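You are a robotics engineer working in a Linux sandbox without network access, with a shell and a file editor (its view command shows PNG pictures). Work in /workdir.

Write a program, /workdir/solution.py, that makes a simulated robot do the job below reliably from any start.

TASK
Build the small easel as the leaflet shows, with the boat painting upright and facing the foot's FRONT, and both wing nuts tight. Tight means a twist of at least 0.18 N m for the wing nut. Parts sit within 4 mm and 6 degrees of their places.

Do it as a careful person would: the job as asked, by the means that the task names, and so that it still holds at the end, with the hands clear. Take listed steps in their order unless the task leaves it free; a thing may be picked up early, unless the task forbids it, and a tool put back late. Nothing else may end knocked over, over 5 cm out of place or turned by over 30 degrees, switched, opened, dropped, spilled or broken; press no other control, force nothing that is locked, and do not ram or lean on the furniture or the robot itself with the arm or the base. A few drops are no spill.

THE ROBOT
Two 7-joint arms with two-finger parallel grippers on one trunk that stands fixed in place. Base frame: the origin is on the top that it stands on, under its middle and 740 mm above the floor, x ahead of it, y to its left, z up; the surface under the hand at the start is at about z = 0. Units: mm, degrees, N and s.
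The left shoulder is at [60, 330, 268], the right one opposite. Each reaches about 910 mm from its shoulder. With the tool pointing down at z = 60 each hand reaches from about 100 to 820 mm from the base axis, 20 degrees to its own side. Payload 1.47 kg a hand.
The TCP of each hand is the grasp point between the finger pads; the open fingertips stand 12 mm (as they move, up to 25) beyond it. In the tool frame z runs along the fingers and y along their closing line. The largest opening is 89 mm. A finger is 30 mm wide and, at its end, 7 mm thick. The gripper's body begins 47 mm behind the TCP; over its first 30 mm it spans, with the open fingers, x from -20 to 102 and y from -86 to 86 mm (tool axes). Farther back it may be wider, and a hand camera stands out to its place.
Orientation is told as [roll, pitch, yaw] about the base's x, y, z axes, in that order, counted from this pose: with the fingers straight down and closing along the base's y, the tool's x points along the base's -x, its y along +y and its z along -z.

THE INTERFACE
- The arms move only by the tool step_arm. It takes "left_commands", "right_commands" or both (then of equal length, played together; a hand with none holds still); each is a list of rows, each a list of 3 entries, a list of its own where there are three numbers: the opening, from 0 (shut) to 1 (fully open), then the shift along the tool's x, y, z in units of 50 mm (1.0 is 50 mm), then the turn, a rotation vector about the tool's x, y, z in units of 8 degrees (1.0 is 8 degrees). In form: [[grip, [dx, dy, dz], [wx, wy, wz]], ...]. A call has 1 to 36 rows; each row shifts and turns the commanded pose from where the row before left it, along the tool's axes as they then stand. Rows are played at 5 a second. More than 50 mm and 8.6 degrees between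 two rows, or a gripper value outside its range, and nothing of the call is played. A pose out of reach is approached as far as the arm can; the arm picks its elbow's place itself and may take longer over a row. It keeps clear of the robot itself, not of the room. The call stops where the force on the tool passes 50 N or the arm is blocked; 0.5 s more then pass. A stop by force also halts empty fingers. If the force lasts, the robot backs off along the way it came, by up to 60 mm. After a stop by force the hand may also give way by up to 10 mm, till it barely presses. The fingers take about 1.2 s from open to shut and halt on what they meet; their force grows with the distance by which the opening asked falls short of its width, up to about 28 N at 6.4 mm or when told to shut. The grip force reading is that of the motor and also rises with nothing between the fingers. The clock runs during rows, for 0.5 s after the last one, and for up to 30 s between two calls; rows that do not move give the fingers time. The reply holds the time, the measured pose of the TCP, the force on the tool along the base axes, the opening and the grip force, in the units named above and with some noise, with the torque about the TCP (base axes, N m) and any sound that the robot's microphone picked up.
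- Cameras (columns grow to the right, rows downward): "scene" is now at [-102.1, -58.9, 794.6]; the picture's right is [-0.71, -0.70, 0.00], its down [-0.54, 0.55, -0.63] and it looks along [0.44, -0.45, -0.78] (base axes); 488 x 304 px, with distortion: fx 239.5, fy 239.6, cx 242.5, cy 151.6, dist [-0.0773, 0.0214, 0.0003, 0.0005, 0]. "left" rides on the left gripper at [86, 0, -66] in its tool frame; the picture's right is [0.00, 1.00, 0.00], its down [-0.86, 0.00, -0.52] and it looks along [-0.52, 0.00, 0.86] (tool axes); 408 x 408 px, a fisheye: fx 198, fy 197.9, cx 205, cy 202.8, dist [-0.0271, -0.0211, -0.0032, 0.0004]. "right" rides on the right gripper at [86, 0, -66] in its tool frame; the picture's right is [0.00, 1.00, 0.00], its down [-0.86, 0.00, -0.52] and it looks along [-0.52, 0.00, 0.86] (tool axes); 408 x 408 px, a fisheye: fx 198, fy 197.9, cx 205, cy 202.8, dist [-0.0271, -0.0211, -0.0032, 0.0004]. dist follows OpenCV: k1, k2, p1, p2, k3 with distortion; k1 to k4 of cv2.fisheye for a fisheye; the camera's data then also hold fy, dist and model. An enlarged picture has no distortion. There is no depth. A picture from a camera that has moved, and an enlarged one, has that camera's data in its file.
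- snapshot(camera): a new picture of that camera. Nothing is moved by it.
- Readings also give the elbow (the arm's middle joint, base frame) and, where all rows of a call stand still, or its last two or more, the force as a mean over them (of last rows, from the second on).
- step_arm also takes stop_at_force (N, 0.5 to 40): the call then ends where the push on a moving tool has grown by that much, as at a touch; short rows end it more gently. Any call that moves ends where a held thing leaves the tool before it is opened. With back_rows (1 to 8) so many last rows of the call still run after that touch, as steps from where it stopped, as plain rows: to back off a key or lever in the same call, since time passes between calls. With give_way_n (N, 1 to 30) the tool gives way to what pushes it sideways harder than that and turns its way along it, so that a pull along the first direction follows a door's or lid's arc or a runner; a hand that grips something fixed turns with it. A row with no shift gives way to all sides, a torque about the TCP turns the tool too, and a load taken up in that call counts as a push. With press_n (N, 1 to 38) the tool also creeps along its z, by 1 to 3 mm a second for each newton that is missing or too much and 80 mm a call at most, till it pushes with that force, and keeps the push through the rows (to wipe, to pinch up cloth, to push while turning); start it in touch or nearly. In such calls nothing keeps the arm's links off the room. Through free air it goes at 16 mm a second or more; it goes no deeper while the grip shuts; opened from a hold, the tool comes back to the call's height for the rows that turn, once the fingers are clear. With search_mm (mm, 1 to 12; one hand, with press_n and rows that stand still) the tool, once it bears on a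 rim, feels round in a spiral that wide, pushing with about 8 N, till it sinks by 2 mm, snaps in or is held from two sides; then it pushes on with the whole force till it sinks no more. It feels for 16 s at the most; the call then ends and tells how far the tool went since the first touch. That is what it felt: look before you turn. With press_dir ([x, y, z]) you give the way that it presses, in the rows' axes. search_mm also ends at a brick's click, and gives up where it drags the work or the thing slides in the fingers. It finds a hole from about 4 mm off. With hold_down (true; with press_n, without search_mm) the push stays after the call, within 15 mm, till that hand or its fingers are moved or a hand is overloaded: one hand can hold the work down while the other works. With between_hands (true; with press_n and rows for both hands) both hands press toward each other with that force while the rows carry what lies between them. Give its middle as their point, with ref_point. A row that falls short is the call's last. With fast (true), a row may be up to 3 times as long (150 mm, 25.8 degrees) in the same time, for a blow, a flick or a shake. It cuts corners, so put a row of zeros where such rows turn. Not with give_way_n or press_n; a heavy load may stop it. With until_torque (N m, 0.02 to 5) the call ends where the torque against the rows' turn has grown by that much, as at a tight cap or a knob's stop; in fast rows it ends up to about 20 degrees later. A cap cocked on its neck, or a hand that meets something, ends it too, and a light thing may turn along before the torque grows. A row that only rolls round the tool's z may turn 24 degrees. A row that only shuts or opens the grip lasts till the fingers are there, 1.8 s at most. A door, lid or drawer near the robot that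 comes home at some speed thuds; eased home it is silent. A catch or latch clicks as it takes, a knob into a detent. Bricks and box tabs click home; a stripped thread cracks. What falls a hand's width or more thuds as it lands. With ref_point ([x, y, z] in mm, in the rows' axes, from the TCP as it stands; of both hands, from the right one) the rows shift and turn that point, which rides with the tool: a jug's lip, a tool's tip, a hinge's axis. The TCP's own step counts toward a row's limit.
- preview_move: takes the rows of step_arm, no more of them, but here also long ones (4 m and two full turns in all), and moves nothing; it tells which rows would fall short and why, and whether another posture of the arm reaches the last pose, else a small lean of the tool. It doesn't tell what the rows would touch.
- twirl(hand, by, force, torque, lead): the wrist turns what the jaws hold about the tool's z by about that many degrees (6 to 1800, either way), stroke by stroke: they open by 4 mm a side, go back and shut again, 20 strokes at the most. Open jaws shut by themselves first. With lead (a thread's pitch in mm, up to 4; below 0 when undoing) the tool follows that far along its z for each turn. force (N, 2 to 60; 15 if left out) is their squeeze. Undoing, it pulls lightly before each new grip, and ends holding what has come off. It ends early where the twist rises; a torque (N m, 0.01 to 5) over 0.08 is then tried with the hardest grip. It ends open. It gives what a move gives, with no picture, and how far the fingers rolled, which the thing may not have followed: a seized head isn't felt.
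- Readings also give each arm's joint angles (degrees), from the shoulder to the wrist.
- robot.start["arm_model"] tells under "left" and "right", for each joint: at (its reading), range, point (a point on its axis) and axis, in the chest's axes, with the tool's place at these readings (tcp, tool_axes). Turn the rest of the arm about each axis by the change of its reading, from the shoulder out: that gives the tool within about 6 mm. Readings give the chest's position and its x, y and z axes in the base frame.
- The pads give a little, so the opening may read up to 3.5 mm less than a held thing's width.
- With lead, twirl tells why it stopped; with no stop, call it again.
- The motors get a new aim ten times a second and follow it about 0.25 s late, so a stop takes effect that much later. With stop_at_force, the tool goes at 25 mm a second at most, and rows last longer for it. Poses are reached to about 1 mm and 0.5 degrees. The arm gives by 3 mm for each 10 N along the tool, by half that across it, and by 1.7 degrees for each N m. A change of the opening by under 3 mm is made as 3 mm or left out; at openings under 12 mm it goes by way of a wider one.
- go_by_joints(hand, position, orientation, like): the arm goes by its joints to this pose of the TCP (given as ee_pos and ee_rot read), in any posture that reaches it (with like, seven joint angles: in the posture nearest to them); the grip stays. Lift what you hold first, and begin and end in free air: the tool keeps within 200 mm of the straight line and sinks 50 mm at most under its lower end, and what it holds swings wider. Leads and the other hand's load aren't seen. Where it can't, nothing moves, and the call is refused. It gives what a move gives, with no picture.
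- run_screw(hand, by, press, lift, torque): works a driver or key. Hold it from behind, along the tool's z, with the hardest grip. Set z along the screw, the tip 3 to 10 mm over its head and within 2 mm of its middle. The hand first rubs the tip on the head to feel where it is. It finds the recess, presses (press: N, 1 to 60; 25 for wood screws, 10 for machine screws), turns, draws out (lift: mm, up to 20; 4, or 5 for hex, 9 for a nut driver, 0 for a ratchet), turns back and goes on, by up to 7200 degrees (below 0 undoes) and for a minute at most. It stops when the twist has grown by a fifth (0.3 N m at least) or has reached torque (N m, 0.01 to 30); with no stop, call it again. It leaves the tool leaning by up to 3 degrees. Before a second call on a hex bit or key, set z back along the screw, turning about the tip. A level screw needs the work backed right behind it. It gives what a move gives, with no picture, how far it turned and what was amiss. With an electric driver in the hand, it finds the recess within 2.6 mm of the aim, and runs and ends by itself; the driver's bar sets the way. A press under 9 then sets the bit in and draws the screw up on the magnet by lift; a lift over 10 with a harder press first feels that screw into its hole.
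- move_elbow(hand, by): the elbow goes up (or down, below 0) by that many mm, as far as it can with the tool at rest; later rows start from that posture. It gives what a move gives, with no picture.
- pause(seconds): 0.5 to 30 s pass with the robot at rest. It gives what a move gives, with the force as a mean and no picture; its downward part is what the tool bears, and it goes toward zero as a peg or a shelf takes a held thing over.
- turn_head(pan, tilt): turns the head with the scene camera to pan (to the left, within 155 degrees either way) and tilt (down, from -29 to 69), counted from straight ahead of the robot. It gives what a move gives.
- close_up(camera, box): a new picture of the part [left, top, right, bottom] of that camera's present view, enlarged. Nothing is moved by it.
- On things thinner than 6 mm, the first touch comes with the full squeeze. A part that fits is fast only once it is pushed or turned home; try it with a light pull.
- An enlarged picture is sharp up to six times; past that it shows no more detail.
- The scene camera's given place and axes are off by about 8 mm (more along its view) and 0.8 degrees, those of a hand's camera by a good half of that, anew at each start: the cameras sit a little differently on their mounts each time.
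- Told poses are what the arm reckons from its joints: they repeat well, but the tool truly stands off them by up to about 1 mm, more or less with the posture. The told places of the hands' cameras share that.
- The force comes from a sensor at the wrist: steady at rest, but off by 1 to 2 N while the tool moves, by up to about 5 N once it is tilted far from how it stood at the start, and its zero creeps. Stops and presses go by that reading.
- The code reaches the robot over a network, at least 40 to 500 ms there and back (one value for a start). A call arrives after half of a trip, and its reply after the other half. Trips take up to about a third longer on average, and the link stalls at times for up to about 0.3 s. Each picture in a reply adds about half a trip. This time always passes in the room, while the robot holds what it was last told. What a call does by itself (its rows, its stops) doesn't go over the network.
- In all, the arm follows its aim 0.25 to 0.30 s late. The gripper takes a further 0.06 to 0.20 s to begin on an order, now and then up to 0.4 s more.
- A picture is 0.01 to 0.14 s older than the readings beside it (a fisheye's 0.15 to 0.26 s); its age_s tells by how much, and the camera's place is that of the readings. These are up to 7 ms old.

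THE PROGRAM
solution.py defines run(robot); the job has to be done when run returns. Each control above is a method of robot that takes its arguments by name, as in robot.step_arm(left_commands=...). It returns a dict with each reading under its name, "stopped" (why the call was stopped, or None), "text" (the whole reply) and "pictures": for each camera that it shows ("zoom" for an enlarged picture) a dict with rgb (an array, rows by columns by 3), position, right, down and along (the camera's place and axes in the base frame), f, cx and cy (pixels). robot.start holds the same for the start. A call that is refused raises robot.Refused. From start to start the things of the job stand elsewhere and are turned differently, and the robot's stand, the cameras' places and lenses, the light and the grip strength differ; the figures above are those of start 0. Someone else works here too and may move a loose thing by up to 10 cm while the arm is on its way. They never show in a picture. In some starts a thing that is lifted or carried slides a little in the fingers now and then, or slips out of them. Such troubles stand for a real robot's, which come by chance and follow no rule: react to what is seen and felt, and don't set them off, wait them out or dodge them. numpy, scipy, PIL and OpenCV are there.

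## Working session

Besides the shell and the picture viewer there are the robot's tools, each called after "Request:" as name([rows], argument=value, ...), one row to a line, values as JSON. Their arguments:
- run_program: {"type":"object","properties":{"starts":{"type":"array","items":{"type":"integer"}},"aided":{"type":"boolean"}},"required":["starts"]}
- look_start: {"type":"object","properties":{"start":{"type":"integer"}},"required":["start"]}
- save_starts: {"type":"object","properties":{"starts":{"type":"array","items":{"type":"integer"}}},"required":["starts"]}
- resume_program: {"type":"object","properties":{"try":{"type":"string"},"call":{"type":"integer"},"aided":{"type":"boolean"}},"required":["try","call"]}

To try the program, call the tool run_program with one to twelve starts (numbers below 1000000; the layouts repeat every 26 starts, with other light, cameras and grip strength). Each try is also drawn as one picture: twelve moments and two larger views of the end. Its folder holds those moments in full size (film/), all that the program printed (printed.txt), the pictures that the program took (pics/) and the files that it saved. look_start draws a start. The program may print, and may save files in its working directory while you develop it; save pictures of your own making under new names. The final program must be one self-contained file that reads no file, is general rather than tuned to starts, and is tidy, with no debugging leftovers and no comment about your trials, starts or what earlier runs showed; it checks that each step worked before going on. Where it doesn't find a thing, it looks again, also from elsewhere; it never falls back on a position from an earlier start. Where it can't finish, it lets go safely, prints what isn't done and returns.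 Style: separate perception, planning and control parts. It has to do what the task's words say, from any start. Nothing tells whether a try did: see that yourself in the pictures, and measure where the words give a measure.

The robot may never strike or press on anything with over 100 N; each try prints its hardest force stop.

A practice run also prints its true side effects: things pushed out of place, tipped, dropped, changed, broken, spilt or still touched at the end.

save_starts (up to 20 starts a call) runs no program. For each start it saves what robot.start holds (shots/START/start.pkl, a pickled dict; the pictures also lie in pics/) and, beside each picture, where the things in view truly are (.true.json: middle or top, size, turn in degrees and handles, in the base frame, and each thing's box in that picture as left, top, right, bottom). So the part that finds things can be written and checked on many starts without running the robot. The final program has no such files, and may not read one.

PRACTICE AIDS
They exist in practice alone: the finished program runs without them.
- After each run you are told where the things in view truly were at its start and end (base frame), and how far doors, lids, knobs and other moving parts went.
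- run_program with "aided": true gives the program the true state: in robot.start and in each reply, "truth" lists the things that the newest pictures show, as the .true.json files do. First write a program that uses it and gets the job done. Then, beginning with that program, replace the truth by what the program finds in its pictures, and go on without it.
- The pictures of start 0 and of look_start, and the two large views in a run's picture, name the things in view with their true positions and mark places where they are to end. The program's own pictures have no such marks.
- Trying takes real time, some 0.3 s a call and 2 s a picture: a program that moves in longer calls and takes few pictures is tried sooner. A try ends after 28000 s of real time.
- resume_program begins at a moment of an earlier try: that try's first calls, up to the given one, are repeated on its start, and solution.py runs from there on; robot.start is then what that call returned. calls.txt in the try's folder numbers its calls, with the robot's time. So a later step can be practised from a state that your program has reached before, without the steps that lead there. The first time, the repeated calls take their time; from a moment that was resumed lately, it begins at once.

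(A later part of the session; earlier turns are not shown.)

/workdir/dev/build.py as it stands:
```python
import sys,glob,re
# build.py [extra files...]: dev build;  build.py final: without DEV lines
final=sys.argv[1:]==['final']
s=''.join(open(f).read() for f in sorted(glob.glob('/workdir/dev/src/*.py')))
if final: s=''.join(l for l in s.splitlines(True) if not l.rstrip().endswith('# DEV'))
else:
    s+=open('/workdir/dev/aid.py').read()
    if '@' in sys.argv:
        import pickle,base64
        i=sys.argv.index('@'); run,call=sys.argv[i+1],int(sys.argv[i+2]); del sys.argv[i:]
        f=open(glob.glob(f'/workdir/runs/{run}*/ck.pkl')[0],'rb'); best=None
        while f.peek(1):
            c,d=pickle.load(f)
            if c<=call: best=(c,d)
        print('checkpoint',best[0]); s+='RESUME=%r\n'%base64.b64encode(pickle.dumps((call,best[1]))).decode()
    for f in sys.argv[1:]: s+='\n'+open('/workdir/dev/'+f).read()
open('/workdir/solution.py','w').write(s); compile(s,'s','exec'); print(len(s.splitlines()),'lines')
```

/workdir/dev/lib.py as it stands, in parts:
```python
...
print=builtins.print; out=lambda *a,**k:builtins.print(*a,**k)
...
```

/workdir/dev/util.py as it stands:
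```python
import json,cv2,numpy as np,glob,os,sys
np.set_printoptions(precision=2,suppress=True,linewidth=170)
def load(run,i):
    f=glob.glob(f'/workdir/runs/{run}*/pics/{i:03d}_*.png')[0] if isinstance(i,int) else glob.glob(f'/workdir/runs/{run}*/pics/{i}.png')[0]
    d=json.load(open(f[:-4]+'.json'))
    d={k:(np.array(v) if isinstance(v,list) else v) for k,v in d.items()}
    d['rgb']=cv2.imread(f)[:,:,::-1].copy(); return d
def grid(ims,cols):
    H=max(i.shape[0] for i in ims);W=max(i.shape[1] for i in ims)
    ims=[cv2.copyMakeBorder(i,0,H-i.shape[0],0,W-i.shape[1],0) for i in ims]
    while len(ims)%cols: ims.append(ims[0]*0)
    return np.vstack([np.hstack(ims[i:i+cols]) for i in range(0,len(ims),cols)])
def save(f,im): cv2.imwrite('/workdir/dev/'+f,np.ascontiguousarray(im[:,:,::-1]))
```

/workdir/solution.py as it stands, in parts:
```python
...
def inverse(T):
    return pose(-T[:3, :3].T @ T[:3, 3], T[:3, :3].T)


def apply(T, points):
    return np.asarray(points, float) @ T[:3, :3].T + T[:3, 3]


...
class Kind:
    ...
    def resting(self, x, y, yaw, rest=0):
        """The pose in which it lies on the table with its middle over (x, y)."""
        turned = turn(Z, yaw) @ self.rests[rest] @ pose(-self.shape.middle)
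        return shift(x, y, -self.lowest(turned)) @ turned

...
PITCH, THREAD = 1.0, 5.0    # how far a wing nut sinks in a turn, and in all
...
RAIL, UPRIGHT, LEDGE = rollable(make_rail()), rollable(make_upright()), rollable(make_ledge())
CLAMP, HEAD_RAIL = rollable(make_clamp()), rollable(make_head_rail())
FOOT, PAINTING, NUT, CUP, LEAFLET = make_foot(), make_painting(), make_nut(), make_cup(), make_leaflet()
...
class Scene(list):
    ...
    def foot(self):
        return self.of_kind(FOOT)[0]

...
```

```bash
cd /workdir; cp /tmp/final_082.py solution.py; cut -c1-170 runs/085*/log.txt
```

```text
[326] sight#1 upright sup 0.92 n 208 [ 1.15  0.56 -0.17  0.06  0.04 -0.02]
[326] confirm True 1.27
[326] plan ledge 0.0 2.62 76 [ -9.  69.   0.  33.  -0.  78. -34.] [ 16.   3.   0. 103.  -0.  74.  65.]
[333] sight#2 ledge sup 0.87 n 833 [ 0.6  -0.   -0.38  0.02 -0.05  0.14]
[339] sight#3 ledge sup 0.69 n 337 [-0.21  0.25 -0.15 -0.01  0.02 -0.21]
[341] closed 54.1 [ 0.  -0.2  0.9] [ 0.04  0.15 -0.09  0.    0.17 -0.17]
[354] socket#4 upright sup 0.12 n 27 [-1.64 -1.91 -0.16 -0.02 -0.01  0.02]
Setback the upright is not where it was
[362] put [-0.02 -0.46  3.14 -0.   -0.13  0.07] [ 0.1 -0.2 -0.4]
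[367] sight#5 ledge sup 0.86 n 773 [-0.04 -0.17 -0.05  0.01 -0.01  0.41]
doubtful foot 0.13
easel [ 513. -194.] 131 [ 554. -234.] 0.85 2081
easel [ 555. -232.] 127 [ 554. -234.] 0.84 2080
easel [ 468. -298.] 127 [ 468. -299.] 0.32 567
easel [ 471. -122.] 127 [ 468. -122.] 0.34 764
easel [450. -68.] 135 [479. -55.] 0.15 398
easel [ 525. -178.] 115 [ 554. -234.] 0.84 2084
easel [ 600. -274.] 143 [ 554. -234.] 0.84 2077
final upright 6 0.82 1370 [ 0.2  0.3  0.3  0.1  0.  -0.1] False
final upright 6 0.8 1381 [ 0.3  0.1  0.5  0.1 -0.1  0. ] False
final back rail 6 0.73 640 [-0.4 -0.6  0.2 -0.1 -0.   0.1] False
[403] plan ledge 0.0 3.08 76 [ -9.  70.   0.  33.   0.  78. -35.] [10.  9.  0. 96. -0. 75. 63.]
[409] sight#6 ledge sup 0.86 n 813 [ 0.26  0.47 -0.15  0.01 -0.03 -0.04]
[415] sight#7 ledge sup 0.79 n 322 [-0.19 -0.27 -0.19  0.    0.01  0.02]
[417] closed 54.1 [-0.6 -0.2  0.1] [-0.33 -0.88 -0.27 -0.11  0.13 -0.17]
[430] socket#8 upright sup 0.91 n 225 [-0.83 -0.26  0.08 -0.08  0.12 -0.14]
[430] socket#9 upright sup 1.00 n 81 [-1.56  0.64  0.27  0.07  0.02  0.06]
    [(0.54, 0.375, [0.4, 0.0, 0.0]), (0.73, 0.46, [0.5, 4.8, 2.6]), (0.74, 0.477, [0.7, 5.5, 2.8])]
[432] SLID#10 ledge sup 0.73 n 359 [ 0.55 -0.3   4.82  0.01  2.61 -0.15]
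resync 1.06 0.16
[440] down [ 0.39 -0.88 -0.12 -0.21 -0.09 -0.05] [-0.9 -1.6  4.5] [-0.02 -0.04 -0.05]
    [(0.66, 0.388, [-0.1, 0.1, -0.1]), (0.66, 0.391, [-0.1, 0.1, -0.1]), (0.67, 0.401, [-0.1, 0.0, -0.2])]
[443] hold#11 ledge sup 0.66 n 293 [-0.09  0.35  0.05  0.01 -0.07 -0.13]
[448] sight#12 ledge sup 0.68 n 621 [ 0.61  1.53 -0.1  -0.01 -0.   -0.09]
[448] confirm True 1.65
```

```bash
cd /workdir/dev; python build.py final; cp ../solution.py /tmp/final_086.py; rm -rf /tmp/src_086; cp -r src /tmp/src_086; cd ..; awk 'length>120' solution.py | wc -l; grep -nE "DEV|note\(|keep\(|Spy|open\(|pickle|truth|drop_test" solution.py | grep -v is_open; grep -n "print(" solution.py; diff /tmp/final_082.py solution.py; python -m pyflakes solution.py 2>&1 | head
```

```text
2854 lines
0
266:    def add_print(self, corners, normal):
467:    shape.add_print(np.array([[-30, -67, 28], [30, -67, 28], [30, -49, 28], [-30, -49, 28]]), Z)
928:def footprint(solids, size):
982:    covered = footprint([apply(kind.resting(170, 170, 0, rest), solid) for solid in kind.shape.solids], (340, 340))
2847:            print(f'Setback: {trouble}.')
2854:    print('Not done: ' + '; '.join(undone) + '.' if undone else 'The easel is built, and both wing nuts are tight.')
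1173a1174,1189
> def easel_near(views, scene):
>     """The foot's pose after the easel was pushed aside with all that is built on it; None if the views show none."""
>     x, y, yaw = *scene.foot.pose[:2, 3], bearing(scene.foot.pose[:3, 0])
>     table = TableMap(views, box(x - 300, x + 300, y - 300, y + 300, 0, 0))
>     guesses = [guess.thing().pose for guess in table.guesses(FOOT, 0, yaw + np.arange(-48, 49, 4))]
>     trial, fits = scene.copy(), []
>     for T in [scene.foot.pose] + [T for T in guesses if apart(T, scene.foot.pose)[0] < 150][:6]:
>         trial.move(trial.foot, T)
>         for spread in (22, 9, 3):
>             fit = measure(trial.foot, views, trial, spread)
>             trial.move(trial.foot, FOOT.level(fit.pose))
>         fits.append(fit)
>     best = max(fits, key=lambda fit: fit.support)
>     return FOOT.level(best.pose) if best.support > 0.75 else None
> 
> 
1458a1475
>     DEAD_END = 3    # the cost of letting go where the arm cannot draw the hand straight out
1670,1671c1687
<         if (posture is None or self.escape(tool, opened, obstacles + kind.shape.boxes.at(target)) is None
<                 or self.escape(way[0], bulk, obstacles, posture) is None):
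---
>         if posture is None or self.escape(way[0], bulk, obstacles, posture) is None:
1672a1689,1693
>         afterwards = obstacles + kind.shape.boxes.at(target)
>         if self.escape(tool, opened, afterwards) is None:
>             return None
>         if self.escape(tool, opened, afterwards, self.chain.solve(tool, posture)[0][0]) is None:
>             strain += self.DEAD_END
1948a1970
>     SHORTFALL = 5    # an arm that ends farther than this from its aim is out of reach, and goes on from where it is
2019a2042,2043
>         elif apart(self.tool, self.aim)[0] > self.SHORTFALL:
>             self.aim = self.tool
2417c2441,2442
<                 fit = locate(thing, self.portray([thing]), self.scene, 5)
---
>                 views = self.portray([thing])
>                 fit = locate(thing, views, self.scene, 5)
2420c2445
<                 elif thing.kind is not FOOT or not any(other.place is not None for other in self.scene):
---
>                 elif len(self.scene.with_riders(thing)) == 1:
2421a2447,2448
>                 elif (found := easel_near(self.overviews + views[1:], self.scene)) is not None:
>                     self.scene.move(thing, found)
python3.13: No module named pyflakes
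```

Request:
run_program(starts=[311,300,296,297,298,299,301,302,303,304,305,306])

```text
start 311: the program ran to its end; ended at 1405 s after 778 calls; force stops 0; side effects: none; picture: runs/086_start311/film.png
truly, at the start (base frame, mm): easel foot middle [511.0, -196.0, 22.0], turned 130.0 degrees; notched back rail middle [348.0, 20.0, 13.0], turned -141.0 degrees; easel upright middle [556.0, -348.0, 7.0], turned 134.0 degrees; dipper cup middle [148.0, 90.0, 16.0], turned -78.0 degrees; easel upright middle [664.0, -362.0, 7.0], turned 143.0 degrees; dipper cup middle [101.0, -121.0, 16.0], turned -40.0 degrees; easel ledge middle [755.0, -455.0, 11.0], turned -155.0 degrees; small boat painting middle [257.0, -143.0, 68.0], turned 147.0 degrees; canvas clamp middle [421.0, -89.0, 11.0], turned -135.0 degrees; head rail middle [401.0, -17.0, 6.0], turned -136.0 degrees; wing nut middle [306.0, 116.0, 11.0], turned -161.0 degrees; wing nut middle [253.0, 38.0, 11.0], turned -140.0 degrees; leaflet middle [382.0, -549.0, 133.0], turned 143.0 degrees; canvas holder middle [257.0, -143.0, 15.0], turned 147.0 degrees
truly, at the end (base frame, mm): easel foot middle [513.0, -195.0, 22.0], turned 130.0 degrees; notched back rail middle [471.0, -230.0, 17.0], turned 130.0 degrees; easel upright middle [562.0, -245.0, 125.0], turned -52.0 degrees; dipper cup middle [457.0, -94.0, 58.0], turned -50.0 degrees; easel upright middle [473.0, -138.0, 125.0], turned 129.0 degrees; dipper cup middle [601.0, -269.0, 58.0], turned -161.0 degrees; easel ledge middle [527.0, -184.0, 55.0], turned 130.0 degrees; small boat painting middle [530.0, -182.0, 116.0], turned 130.0 degrees; canvas clamp middle [524.0, -186.0, 179.0], turned 129.0 degrees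; head rail middle [517.0, -191.0, 227.0], turned 131.0 degrees; wing nut middle [561.0, -245.0, 243.0], turned -120.0 degrees; wing nut middle [473.0, -138.0, 243.0], turned -100.0 degrees; leaflet middle [382.0, -549.0, 133.0], turned 143.0 degrees
The easel is built, and both wing nuts are tight.

start 300: the program ran to its end; ended at 1478 s after 801 calls; force stops 0; side effects: none; picture: runs/086_start300/film.png
truly, at the start (base frame, mm): easel foot middle [570.0, -256.0, 22.0], turned -172.0 degrees; notched back rail middle [389.0, -9.0, 13.0], turned -121.0 degrees; easel upright middle [695.0, -352.0, 7.0], turned 137.0 degrees; dipper cup middle [546.0, 33.0, 16.0], turned -132.0 degrees; easel upright middle [722.0, -409.0, 7.0], turned 138.0 degrees; dipper cup middle [432.0, -350.0, 16.0], turned -26.0 degrees; easel ledge middle [773.0, -505.0, 11.0], turned -153.0 degrees; small boat painting middle [301.0, -177.0, 68.0], turned 122.0 degrees; canvas clamp middle [652.0, -103.0, 11.0], turned -47.0 degrees; head rail middle [427.0, -88.0, 6.0], turned -131.0 degrees; wing nut middle [411.0, 121.0, 11.0], turned -169.0 degrees; wing nut middle [368.0, 70.0, 11.0], turned -132.0 degrees; canvas holder middle [301.0, -177.0, 15.0], turned 122.0 degrees; leaflet middle [411.0, -587.0, 133.0], turned 138.0 degrees
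truly, at the end (base frame, mm): easel foot middle [535.0, -233.0, 22.0], turned 164.0 degrees; notched back rail middle [520.0, -286.0, 17.0], turned 164.0 degrees; easel upright middle [603.0, -247.0, 125.0], turned 163.0 degrees; dipper cup middle [432.0, -183.0, 58.0], turned 172.0 degrees; easel upright middle [469.0, -210.0, 125.0], turned 163.0 degrees; dipper cup middle [650.0, -244.0, 58.0], turned -64.0 degrees; easel ledge middle [540.0, -216.0, 55.0], turned 165.0 degrees; small boat painting middle [541.0, -213.0, 116.0], turned 165.0 degrees; canvas clamp middle [538.0, -220.0, 179.0], turned 165.0 degrees; head rail middle [536.0, -230.0, 227.0], turned 165.0 degrees; wing nut middle [469.0, -210.0, 243.0], turned -124.0 degrees; wing nut middle [603.0, -247.0, 243.0], turned -146.0 degrees; leaflet middle [411.0, -587.0, 133.0], turned 138.0 degrees
The easel is built, and both wing nuts are tight.

start 296: the program ran to its end; ended at 1430 s after 784 calls; force stops 0; side effects: none; picture: runs/086_start296/film.png
truly, at the start (base frame, mm): easel foot middle [597.0, -270.0, 22.0], turned 137.0 degrees; notched back rail middle [426.0, 33.0, 13.0], turned -136.0 degrees; easel upright middle [682.0, -361.0, 7.0], turned 133.0 degrees; dipper cup middle [194.0, -61.0, 16.0], turned -174.0 degrees; easel upright middle [746.0, -374.0, 7.0], turned 137.0 degrees; dipper cup middle [289.0, 148.0, 16.0], turned -172.0 degrees; easel ledge middle [817.0, -467.0, 11.0], turned -113.0 degrees; small boat painting middle [287.0, -175.0, 68.0], turned 127.0 degrees; canvas clamp middle [473.0, -144.0, 11.0], turned -142.0 degrees; head rail middle [451.0, -46.0, 6.0], turned -149.0 degrees; wing nut middle [342.0, 110.0, 11.0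], turned -122.0 degrees; wing nut middle [314.0, 33.0, 11.0], turned -103.0 degrees; leaflet middle [433.0, -497.0, 133.0], turned 131.0 degrees; canvas holder middle [287.0, -175.0, 15.0], turned 127.0 degrees
truly, at the end (base frame, mm): easel foot middle [596.0, -274.0, 22.0], turned 136.0 degrees; notched back rail middle [557.0, -313.0, 17.0], turned 136.0 degrees; easel upright middle [549.0, -222.0, 125.0], turned -44.0 degrees; dipper cup middle [692.0, -337.0, 58.0], turned 73.0 degrees; easel upright middle [650.0, -318.0, 125.0], turned -46.0 degrees; dipper cup middle [528.0, -181.0, 58.0], turned 104.0 degrees; easel ledge middle [608.0, -261.0, 55.0], turned 136.0 degrees; small boat painting middle [610.0, -258.0, 116.0], turned 137.0 degrees; canvas clamp middle [605.0, -264.0, 179.0], turned 136.0 degrees; head rail middle [599.0, -270.0, 227.0], turned 137.0 degrees; wing nut middle [649.0, -318.0, 243.0], turned -114.0 degrees; wing nut middle [549.0, -223.0, 243.0], turned -112.0 degrees; leaflet middle [433.0, -497.0, 133.0], turned 131.0 degrees
The easel is built, and both wing nuts are tight.

start 297: the program ran to its end; ended at 1568 s after 962 calls; force stops 0; side effects: none; picture: runs/086_start297/film.png
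truly, at the start (base frame, mm): easel foot middle [617.0, -346.0, 22.0], turned 121.0 degrees; notched back rail middle [284.0, -128.0, 13.0], turned 118.0 degrees; easel upright middle [676.0, -510.0, 7.0], turned 135.0 degrees; dipper cup middle [174.0, -156.0, 16.0], turned 54.0 degrees; easel upright middle [785.0, -509.0, 7.0], turned 136.0 degrees; dipper cup middle [181.0, -391.0, 16.0], turned 154.0 degrees; easel ledge middle [762.0, -663.0, 11.0], turned -135.0 degrees; small boat painting middle [389.0, -380.0, 68.0], turned 135.0 degrees; canvas clamp middle [511.0, -209.0, 11.0], turned -144.0 degrees; head rail middle [457.0, -148.0, 6.0], turned -146.0 degrees; wing nut middle [422.0, -100.0, 11.0], turned -120.0 degrees; wing nut middle [388.0, -30.0, 11.0], turned -96.0 degrees; leaflet middle [367.0, -670.0, 133.0], turned 142.0 degrees; canvas holder middle [389.0, -380.0, 15.0], turned 135.0 degrees
truly, at the end (base frame, mm): easel foot middle [619.0, -345.0, 22.0], turned 120.0 degrees; notched back rail middle [572.0, -372.0, 17.0], turned 120.0 degrees; easel upright middle [589.0, -282.0, 125.0], turned -62.0 degrees; dipper cup middle [693.0, -434.0, 58.0], turned -105.0 degrees; easel upright middle [659.0, -403.0, 125.0], turned -61.0 degrees; dipper cup middle [582.0, -236.0, 58.0], turned -73.0 degrees; easel ledge middle [635.0, -337.0, 55.0], turned 120.0 degrees; small boat painting middle [639.0, -335.0, 116.0], turned 120.0 degrees; canvas clamp middle [632.0, -338.0, 179.0], turned 120.0 degrees; head rail middle [623.0, -343.0, 227.0], turned 120.0 degrees; wing nut middle [589.0, -283.0, 243.0], turned -109.0 degrees; wing nut middle [658.0, -403.0, 243.0], turned -131.0 degrees; leaflet middle [367.0, -670.0, 133.0], turned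 142.0 degrees; canvas holder middle [389.0, -380.0, 15.0], turned 135.0 degrees
Setback: the arm was stopped on its way: stopped (right hand): the held thing left the tool; the commanded pose is now the measured one.
Setback: the ledge is not between the fingers.
The easel is built, and both wing nuts are tight.

start 298: the program ran to its end; ended at 1720 s after 934 calls; force stops 0; side effects: none; picture: runs/086_start298/film.png
truly, at the start (base frame, mm): easel foot middle [586.0, -256.0, 22.0], turned 125.0 degrees; notched back rail middle [418.0, -46.0, 13.0], turned -119.0 degrees; easel upright middle [672.0, -379.0, 7.0], turned 133.0 degrees; dipper cup middle [158.0, -9.0, 16.0], turned -117.0 degrees; easel upright middle [757.0, -376.0, 7.0], turned 137.0 degrees; dipper cup middle [417.0, -337.0, 16.0], turned -33.0 degrees; easel ledge middle [783.0, -507.0, 11.0], turned -112.0 degrees; small boat painting middle [333.0, -175.0, 68.0], turned 150.0 degrees; canvas clamp middle [494.0, -91.0, 11.0], turned -142.0 degrees; head rail middle [738.0, -216.0, 6.0], turned 133.0 degrees; wing nut middle [408.0, 62.0, 9.0], turned -32.0 degrees; wing nut middle [265.0, -31.0, 9.0], turned -165.0 degrees; leaflet middle [401.0, -594.0, 133.0], turned 133.0 degrees; canvas holder middle [333.0, -175.0, 15.0], turned 150.0 degrees
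truly, at the end (base frame, mm): easel foot middle [589.0, -254.0, 22.0], turned 124.0 degrees; notched back rail middle [543.0, -285.0, 17.0], turned 124.0 degrees; easel upright middle [553.0, -194.0, 125.0], turned -56.0 degrees; dipper cup middle [669.0, -335.0, 58.0], turned 152.0 degrees; easel upright middle [632.0, -309.0, 125.0], turned -57.0 degrees; dipper cup middle [541.0, -148.0, 58.0], turned 12.0 degrees; easel ledge middle [603.0, -244.0, 55.0], turned 124.0 degrees; small boat painting middle [606.0, -242.0, 116.0], turned 124.0 degrees; canvas clamp middle [600.0, -246.0, 179.0], turned 124.0 degrees; head rail middle [593.0, -251.0, 227.0], turned 125.0 degrees; wing nut middle [632.0, -309.0, 243.0], turned 59.0 degrees; wing nut middle [553.0, -194.0, 243.0], turned -105.0 degrees; leaflet middle [401.0, -594.0, 133.0], turned 133.0 degrees
Setback: the canvas clamp has moved between the fingers.
The easel is built, and both wing nuts are tight.

start 299: the program ran to its end; ended at 1180 s after 749 calls; force stops 0; side effects: none; picture: runs/086_start299/film.png
truly, at the start (base frame, mm): easel foot middle [545.0, -270.0, 22.0], turned 159.0 degrees; notched back rail middle [217.0, -47.0, 13.0], turned -135.0 degrees; easel upright middle [683.0, -338.0, 7.0], turned 137.0 degrees; dipper cup middle [231.0, 48.0, 16.0], turned -90.0 degrees; easel upright middle [724.0, -384.0, 7.0], turned 131.0 degrees; dipper cup middle [178.0, 92.0, 16.0], turned -131.0 degrees; easel ledge middle [764.0, -537.0, 11.0], turned 70.0 degrees; small boat painting middle [292.0, -181.0, 68.0], turned 110.0 degrees; canvas clamp middle [468.0, -96.0, 11.0], turned -134.0 degrees; head rail middle [376.0, -35.0, 6.0], turned -120.0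 degrees; wing nut middle [323.0, 81.0, 11.0], turned -138.0 degrees; wing nut middle [369.0, 59.0, 11.0], turned -130.0 degrees; leaflet middle [387.0, -548.0, 133.0], turned 127.0 degrees; canvas holder middle [292.0, -181.0, 15.0], turned 110.0 degrees
truly, at the end (base frame, mm): easel foot middle [548.0, -269.0, 22.0], turned 158.0 degrees; notched back rail middle [527.0, -320.0, 17.0], turned 158.0 degrees; easel upright middle [615.0, -291.0, 125.0], turned -24.0 degrees; dipper cup middle [451.0, -206.0, 58.0], turned -112.0 degrees; easel upright middle [485.0, -239.0, 125.0], turned 157.0 degrees; dipper cup middle [660.0, -294.0, 58.0], turned -174.0 degrees; easel ledge middle [555.0, -253.0, 55.0], turned 158.0 degrees; small boat painting middle [556.0, -250.0, 116.0], turned 158.0 degrees; canvas clamp middle [553.0, -257.0, 179.0], turned 158.0 degrees; head rail middle [549.0, -265.0, 227.0], turned 158.0 degrees; wing nut middle [614.0, -291.0, 243.0], turned -116.0 degrees; wing nut middle [485.0, -239.0, 243.0], turned -111.0 degrees; leaflet middle [387.0, -548.0, 133.0], turned 127.0 degrees
The easel is built, and both wing nuts are tight.

start 301: the program ran to its end; ended at 1483 s after 853 calls; force stops 0; side effects: none; picture: runs/086_start301/film.png
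truly, at the start (base frame, mm): easel foot middle [578.0, -311.0, 22.0], turned -133.0 degrees; notched back rail middle [402.0, -37.0, 13.0], turned -133.0 degrees; easel upright middle [717.0, -386.0, 7.0], turned 148.0 degrees; dipper cup middle [171.0, -78.0, 16.0], turned -174.0 degrees; easel upright middle [710.0, -537.0, 7.0], turned 135.0 degrees; dipper cup middle [286.0, -30.0, 16.0], turned -48.0 degrees; easel ledge middle [784.0, -634.0, 11.0], turned 47.0 degrees; small boat painting middle [340.0, -288.0, 68.0], turned 127.0 degrees; canvas clamp middle [481.0, -184.0, 11.0], turned -128.0 degrees; head rail middle [404.0, -142.0, 6.0], turned -139.0 degrees; wing nut middle [399.0, 63.0, 11.0], turned -143.0 degrees; wing nut middle [350.0, 32.0, 9.0], turned 103.0 degrees; leaflet middle [361.0, -608.0, 133.0], turned 133.0 degrees; canvas holder middle [340.0, -288.0, 15.0], turned 127.0 degrees
truly, at the end (base frame, mm): easel foot middle [581.0, -313.0, 22.0], turned -134.0 degrees; notched back rail middle [621.0, -351.0, 17.0], turned -134.0 degrees; easel upright middle [529.0, -360.0, 125.0], turned -135.0 degrees; dipper cup middle [487.0, -381.0, 58.0], turned 23.0 degrees; easel upright middle [625.0, -259.0, 125.0], turned -135.0 degrees; dipper cup middle [643.0, -216.0, 58.0], turned -42.0 degrees; easel ledge middle [567.0, -301.0, 55.0], turned -133.0 degrees; small boat painting middle [565.0, -298.0, 116.0], turned -133.0 degrees; canvas clamp middle [571.0, -303.0, 179.0], turned -133.0 degrees; head rail middle [577.0, -309.0, 227.0], turned -133.0 degrees; wing nut middle [625.0, -259.0, 243.0], turned -123.0 degrees; wing nut middle [529.0, -360.0, 243.0], turned -124.0 degrees; canvas holder middle [340.0, -288.0, 15.0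], turned 127.0 degrees
Setback: the fingers met something over the ledge.
The easel is built, and both wing nuts are tight.

start 302: the program ran to its end; ended at 1734 s after 976 calls; force stops 0; side effects: none; picture: runs/086_start302/film.png
truly, at the start (base frame, mm): easel foot middle [613.0, -380.0, 22.0], turned -59.0 degrees; notched back rail middle [442.0, -112.0, 13.0], turned 27.0 degrees; easel upright middle [741.0, -461.0, 7.0], turned 137.0 degrees; dipper cup middle [646.0, -185.0, 16.0], turned -57.0 degrees; easel upright middle [800.0, -478.0, 7.0], turned 137.0 degrees; dipper cup middle [356.0, 26.0, 16.0], turned 32.0 degrees; easel ledge middle [835.0, -592.0, 11.0], turned -121.0 degrees; small boat painting middle [369.0, -318.0, 68.0], turned 139.0 degrees; canvas clamp middle [509.0, -222.0, 11.0], turned -131.0 degrees; head rail middle [246.0, -191.0, 6.0], turned 30.0 degrees; wing nut middle [442.0, -7.0, 9.0], turned 139.0 degrees; wing nut middle [355.0, -59.0, 9.0], turned -30.0 degrees; leaflet middle [444.0, -643.0, 133.0], turned 143.0 degrees; canvas holder middle [369.0, -318.0, 15.0], turned 139.0 degrees
truly, at the end (base frame, mm): easel foot middle [613.0, -381.0, 22.0], turned -59.0 degrees; notched back rail middle [659.0, -352.0, 17.0], turned -59.0 degrees; easel upright middle [644.0, -443.0, 125.0], turned -60.0 degrees; dipper cup middle [651.0, -488.0, 58.0], turned -102.0 degrees; easel upright middle [573.0, -323.0, 125.0], turned -61.0 degrees; dipper cup middle [537.0, -293.0, 58.0], turned 33.0 degrees; easel ledge middle [597.0, -389.0, 55.0], turned -60.0 degrees; small boat painting middle [594.0, -391.0, 116.0], turned -59.0 degrees; canvas clamp middle [601.0, -388.0, 179.0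], turned -60.0 degrees; head rail middle [608.0, -383.0, 227.0], turned -59.0 degrees; wing nut middle [644.0, -443.0, 243.0], turned -129.0 degrees; wing nut middle [573.0, -323.0, 243.0], turned 50.0 degrees; leaflet middle [444.0, -643.0, 133.0], turned 143.0 degrees; canvas holder middle [369.0, -318.0, 15.0], turned 139.0 degrees
Setback: the upright is not between the fingers.
The easel is built, and both wing nuts are tight.

start 303: the program ran to its end; ended at 1413 s after 810 calls; force stops 0; side effects: none; picture: runs/086_start303/film.png
truly, at the start (base frame, mm): easel foot middle [514.0, -213.0, 22.0], turned 45.0 degrees; notched back rail middle [324.0, 50.0, 13.0], turned -142.0 degrees; easel upright middle [628.0, -288.0, 7.0], turned 138.0 degrees; dipper cup middle [188.0, 96.0, 16.0], turned 49.0 degrees; easel upright middle [665.0, -325.0, 7.0], turned 135.0 degrees; dipper cup middle [306.0, 231.0, 16.0], turned -57.0 degrees; easel ledge middle [775.0, -396.0, 11.0], turned -116.0 degrees; small boat painting middle [231.0, -91.0, 68.0], turned 103.0 degrees; canvas clamp middle [424.0, -20.0, 11.0], turned -132.0 degrees; head rail middle [618.0, -102.0, 6.0], turned -37.0 degrees; wing nut middle [438.0, 94.0, 9.0], turned -137.0 degrees; wing nut middle [250.0, 67.0, 11.0], turned -88.0 degrees; leaflet middle [408.0, -493.0, 133.0], turned 156.0 degrees; canvas holder middle [231.0, -91.0, 15.0], turned 103.0 degrees
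truly, at the end (base frame, mm): easel foot middle [515.0, -216.0, 22.0], turned 44.0 degrees; notched back rail middle [477.0, -176.0, 17.0], turned -136.0 degrees; easel upright middle [469.0, -268.0, 125.0], turned 42.0 degrees; dipper cup middle [611.0, -151.0, 58.0], turned 42.0 degrees; easel upright middle [569.0, -171.0, 125.0], turned -137.0 degrees; dipper cup middle [449.0, -309.0, 58.0], turned -153.0 degrees; easel ledge middle [528.0, -228.0, 55.0], turned 44.0 degrees; small boat painting middle [531.0, -231.0, 116.0], turned 44.0 degrees; canvas clamp middle [525.0, -226.0, 179.0], turned 44.0 degrees; head rail middle [520.0, -220.0, 227.0], turned 44.0 degrees; wing nut middle [469.0, -268.0, 243.0], turned -104.0 degrees; wing nut middle [569.0, -171.0, 243.0], turned -106.0 degrees; leaflet middle [408.0, -493.0, 133.0], turned 156.0 degrees
The easel is built, and both wing nuts are tight.

start 304: the program ran to its end; ended at 1332 s after 765 calls; force stops 0; side effects: none; picture: runs/086_start304/film.png
truly, at the start (base frame, mm): easel foot middle [572.0, -278.0, 22.0], turned 153.0 degrees; notched back rail middle [418.0, -3.0, 13.0], turned 49.0 degrees; easel upright middle [692.0, -358.0, 7.0], turned 137.0 degrees; dipper cup middle [274.0, -16.0, 16.0], turned 71.0 degrees; easel upright middle [766.0, -376.0, 7.0], turned 140.0 degrees; dipper cup middle [167.0, -160.0, 16.0], turned -51.0 degrees; easel ledge middle [821.0, -495.0, 11.0], turned 68.0 degrees; small boat painting middle [322.0, -194.0, 68.0], turned 163.0 degrees; canvas clamp middle [534.0, -88.0, 11.0], turned -136.0 degrees; head rail middle [452.0, -62.0, 6.0], turned -133.0 degrees; wing nut middle [385.0, 93.0, 11.0], turned -136.0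 degrees; wing nut middle [358.0, 18.0, 11.0], turned -94.0 degrees; leaflet middle [446.0, -521.0, 133.0], turned 141.0 degrees; canvas holder middle [322.0, -194.0, 15.0], turned 163.0 degrees
truly, at the end (base frame, mm): easel foot middle [570.0, -276.0, 22.0], turned 152.0 degrees; notched back rail middle [545.0, -325.0, 17.0], turned -28.0 degrees; easel upright middle [511.0, -239.0, 125.0], turned 150.0 degrees; dipper cup middle [480.0, -204.0, 58.0], turned 86.0 degrees; easel upright middle [635.0, -303.0, 125.0], turned -29.0 degrees; dipper cup middle [680.0, -311.0, 58.0], turned -180.0 degrees; easel ledge middle [579.0, -260.0, 55.0], turned 152.0 degrees; small boat painting middle [581.0, -257.0, 116.0], turned 152.0 degrees; canvas clamp middle [577.0, -264.0, 179.0], turned 152.0 degrees; head rail middle [573.0, -272.0, 227.0], turned 153.0 degrees; wing nut middle [511.0, -239.0, 243.0], turned -118.0 degrees; wing nut middle [634.0, -304.0, 243.0], turned -116.0 degrees; leaflet middle [446.0, -521.0, 133.0], turned 141.0 degrees
The easel is built, and both wing nuts are tight.

start 305: the program ran to its end; ended at 1190 s after 811 calls; force stops 0; side effects: none; picture: runs/086_start305/film.png
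truly, at the start (base frame, mm): easel foot middle [622.0, -222.0, 22.0], turned 145.0 degrees; notched back rail middle [322.0, 132.0, 13.0], turned -141.0 degrees; easel upright middle [710.0, -348.0, 7.0], turned 135.0 degrees; dipper cup middle [438.0, 60.0, 16.0], turned 141.0 degrees; easel upright middle [736.0, -395.0, 7.0], turned 135.0 degrees; dipper cup middle [308.0, -64.0, 16.0], turned -111.0 degrees; easel ledge middle [742.0, -510.0, 11.0], turned -125.0 degrees; small boat painting middle [363.0, -180.0, 68.0], turned 130.0 degrees; canvas clamp middle [513.0, -84.0, 11.0], turned -155.0 degrees; head rail middle [442.0, -39.0, 6.0], turned -135.0 degrees; wing nut middle [410.0, 134.0, 11.0], turned -153.0 degrees; wing nut middle [309.0, 32.0, 11.0], turned -135.0 degrees; leaflet middle [370.0, -561.0, 133.0], turned 132.0 degrees; canvas holder middle [363.0, -180.0, 15.0], turned 130.0 degrees
truly, at the end (base frame, mm): easel foot middle [624.0, -220.0, 22.0], turned 145.0 degrees; notched back rail middle [593.0, -265.0, 17.0], turned 145.0 degrees; easel upright middle [570.0, -176.0, 125.0], turned -36.0 degrees; dipper cup middle [544.0, -138.0, 58.0], turned 106.0 degrees; easel upright middle [684.0, -256.0, 125.0], turned -37.0 degrees; dipper cup middle [729.0, -269.0, 58.0], turned 128.0 degrees; easel ledge middle [635.0, -205.0, 55.0], turned 145.0 degrees; small boat painting middle [638.0, -203.0, 116.0], turned 145.0 degrees; canvas clamp middle [632.0, -208.0, 179.0], turned 145.0 degrees; head rail middle [627.0, -215.0, 227.0], turned 146.0 degrees; wing nut middle [684.0, -256.0, 243.0], turned -103.0 degrees; wing nut middle [570.0, -176.0, 243.0], turned -105.0 degrees
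Setback: the canvas clamp has moved.
The easel is built, and both wing nuts are tight.

start 306: the program ran to its end; ended at 1461 s after 916 calls; force stops 0; side effects: none; picture: runs/086_start306/film.png
truly, at the start (base frame, mm): easel foot middle [532.0, -280.0, 22.0], turned 127.0 degrees; notched back rail middle [651.0, -132.0, 13.0], turned 120.0 degrees; easel upright middle [714.0, -315.0, 7.0], turned 126.0 degrees; dipper cup middle [225.0, 104.0, 16.0], turned -47.0 degrees; easel upright middle [745.0, -386.0, 7.0], turned 135.0 degrees; dipper cup middle [180.0, 45.0, 16.0], turned -55.0 degrees; easel ledge middle [835.0, -466.0, 11.0], turned 73.0 degrees; small boat painting middle [291.0, -167.0, 68.0], turned 114.0 degrees; canvas clamp middle [503.0, -65.0, 11.0], turned -145.0 degrees; head rail middle [418.0, -18.0, 6.0], turned -146.0 degrees; wing nut middle [432.0, 116.0, 11.0], turned -159.0 degrees; wing nut middle [341.0, 65.0, 11.0], turned -96.0 degrees; leaflet middle [395.0, -522.0, 133.0], turned 143.0 degrees; canvas holder middle [291.0, -167.0, 15.0], turned 114.0 degrees
truly, at the end (base frame, mm): easel foot middle [534.0, -280.0, 22.0], turned 127.0 degrees; notched back rail middle [491.0, -313.0, 17.0], turned 127.0 degrees; easel upright middle [581.0, -332.0, 125.0], turned -55.0 degrees; dipper cup middle [483.0, -177.0, 58.0], turned -39.0 degrees; easel upright middle [496.0, -221.0, 125.0], turned 126.0 degrees; dipper cup middle [620.0, -358.0, 58.0], turned -90.0 degrees; easel ledge middle [549.0, -269.0, 55.0], turned 127.0 degrees; small boat painting middle [551.0, -267.0, 116.0], turned 127.0 degrees; canvas clamp middle [546.0, -271.0, 179.0], turned 127.0 degrees; head rail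 middle [538.0, -276.0, 227.0], turned 128.0 degrees; wing nut middle [496.0, -221.0, 243.0], turned -104.0 degrees; wing nut middle [580.0, -332.0, 243.0], turned -125.0 degrees; leaflet middle [395.0, -522.0, 133.0], turned 143.0 degrees
Setback: the ledge did not come along.
Setback: the wing nut is not between the fingers.
The easel is built, and both wing nuts are tight.
```

```bash
cd /workdir; cmp solution.py /tmp/final_086.py && cmp solution.py runs/086_start306/solution.py && echo "solution.py is the file that was run"
cat > dev/chk86.py <<'E'
import numpy as np
# true end poses as the run reported them: foot(x,y,yaw); rail, ledge, painting, clamp, head rail (x,y,z,yaw); uprights, cups, nuts (x,y,z)
R={
311:[(513,-195,130),(471,-230,17,130),(527,-184,55,130),(530,-182,116,130),(524,-186,179,129),(517,-191,227,131),(562,-245,125),(473,-138,125),(457,-94,58),(601,-269,58),(561,-245,243),(473,-138,243)],
300:[(535,-233,164),(520,-286,17,164),(540,-216,55,165),(541,-213,116,165),(538,-220,179,165),(536,-230,227,165),(603,-247,125),(469,-210,125),(432,-183,58),(650,-244,58),(469,-210,243),(603,-247,243)],
296:[(596,-274,136),(557,-313,17,136),(608,-261,55,136),(610,-258,116,137),(605,-264,179,136),(599,-270,227,137),(549,-222,125),(650,-318,125),(692,-337,58),(528,-181,58),(649,-318,243),(549,-223,243)],
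297:[(619,-345,120),(572,-372,17,120),(635,-337,55,120),(639,-335,116,120),(632,-338,179,120),(623,-343,227,120),(589,-282,125),(659,-403,125),(693,-434,58),(582,-236,58),(589,-283,243),(658,-403,243)],
298:[(589,-254,124),(543,-285,17,124),(603,-244,55,124),(606,-242,116,124),(600,-246,179,124),(593,-251,227,125),(553,-194,125),(632,-309,125),(669,-335,58),(541,-148,58),(632,-309,243),(553,-194,243)],
299:[(548,-269,158),(527,-320,17,158),(555,-253,55,158),(556,-250,116,158),(553,-257,179,158),(549,-265,227,158),(615,-291,125),(485,-239,125),(451,-206,58),(660,-294,58),(614,-291,243),(485,-239,243)],
301:[(581,-313,-134),(621,-351,17,-134),(567,-301,55,-133),(565,-298,116,-133),(571,-303,179,-133),(577,-309,227,-133),(529,-360,125),(625,-259,125),(487,-381,58),(643,-216,58),(625,-259,243),(529,-360,243)],
302:[(613,-381,-59),(659,-352,17,-59),(597,-389,55,-60),(594,-391,116,-59),(601,-388,179,-60),(608,-383,227,-59),(644,-443,125),(573,-323,125),(651,-488,58),(537,-293,58),(644,-443,243),(573,-323,243)],
303:[(515,-216,44),(477,-176,17,-136),(528,-228,55,44),(531,-231,116,44),(525,-226,179,44),(520,-220,227,44),(469,-268,125),(569,-171,125),(611,-151,58),(449,-309,58),(469,-268,243),(569,-171,243)],
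304:[(570,-276,152),(545,-325,17,-28),(579,-260,55,152),(581,-257,116,152),(577,-264,179,152),(573,-272,227,153),(511,-239,125),(635,-303,125),(480,-204,58),(680,-311,58),(511,-239,243),(634,-304,243)],
305:[(624,-220,145),(593,-265,17,145),(635,-205,55,145),(638,-203,116,145),(632,-208,179,145),(627,-215,227,146),(570,-176,125),(684,-256,125),(544,-138,58),(729,-269,58),(684,-256,243),(570,-176,243)],
306:[(534,-280,127),(491,-313,17,127),(549,-269,55,127),(551,-267,116,127),(546,-271,179,127),(538,-276,227,128),(581,-332,125),(496,-221,125),(483,-177,58),(620,-358,58),(496,-221,243),(580,-332,243)]}
exec(open('lib.py').read())
for s,(f,*P) in R.items():
    F=FOOT.resting(f[0],f[1],f[2],0); w=[]
    for k,p in zip([RAIL,LEDGE,PAINTING,CLAMP,HEAD_RAIL,UPRIGHT,UPRIGHT,CUP,CUP,NUT,NUT],P):
        m=apply(inverse(F),np.array(p[:3],float))
        seats=[apply(pl,k.shape.middle)-THREAD*Z*(k is NUT) for pl in k.places]
        d=min(np.linalg.norm(m-q) for q in seats)
        a=0 if len(p)<4 else (abs((p[3]-f[2]+90)%180-90) if k in (RAIL,HEAD_RAIL) else abs((p[3]-f[2]+180)%360-180))
        w.append((round(float(d),1),k.name,a))
    print(s,'worst mm',max(w)[:2],'worst deg',max(x[2] for x in w))
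E
cd dev; python chk86.py; cd ..; grep -H Setback runs/086_*/printed.txt | cut -c1-140
```

```text
solution.py is the file that was run
311 worst mm (1.5, 'wing nut') worst deg 1
300 worst mm (1.8, 'head rail') worst deg 1
296 worst mm (1.7, 'wing nut') worst deg 1
297 worst mm (1.8, 'dipper cup') worst deg 0
298 worst mm (2.3, 'dipper cup') worst deg 1
299 worst mm (2.2, 'dipper cup') worst deg 0
301 worst mm (1.8, 'dipper cup') worst deg 1
302 worst mm (2.3, 'dipper cup') worst deg 1
303 worst mm (1.6, 'head rail') worst deg 0
304 worst mm (1.8, 'upright') worst deg 1
305 worst mm (1.8, 'painting') worst deg 1
306 worst mm (1.4, 'upright') worst deg 1
runs/086_start297/printed.txt:Setback: the arm was stopped on its way: stopped (right hand): the held thing left the tool; the commanded pos
runs/086_start297/printed.txt:Setback: the ledge is not between the fingers.
runs/086_start298/printed.txt:Setback: the canvas clamp has moved between the fingers.
runs/086_start301/printed.txt:Setback: the fingers met something over the ledge.
runs/086_start302/printed.txt:Setback: the upright is not between the fingers.
runs/086_start305/printed.txt:Setback: the canvas clamp has moved.
runs/086_start306/printed.txt:Setback: the ledge did not come along.
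runs/086_start306/printed.txt:Setback: the wing nut is not between the fingers.
```

View /workdir/runs/086_start311/film.png

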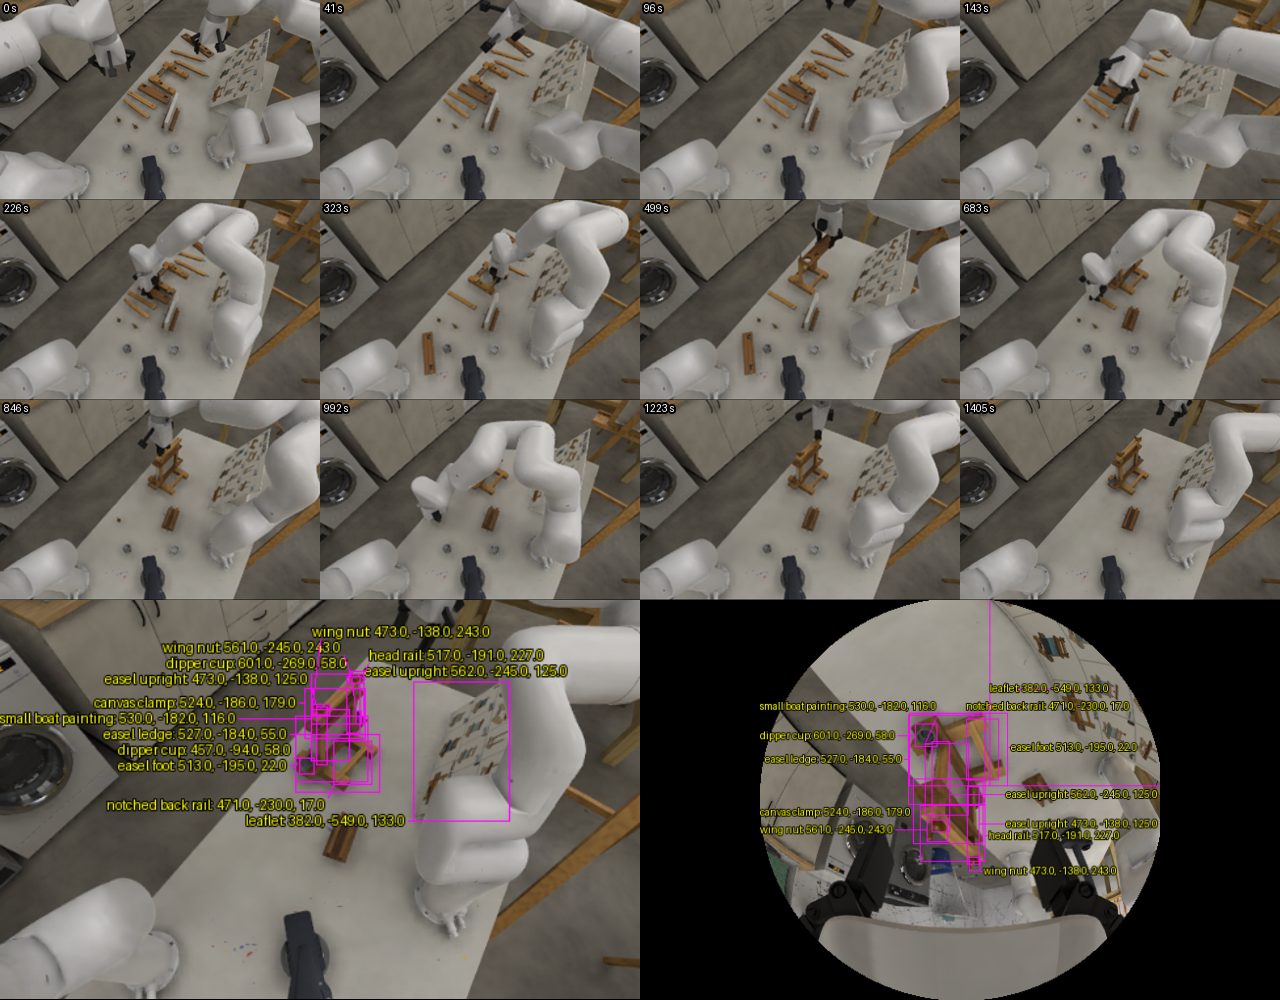

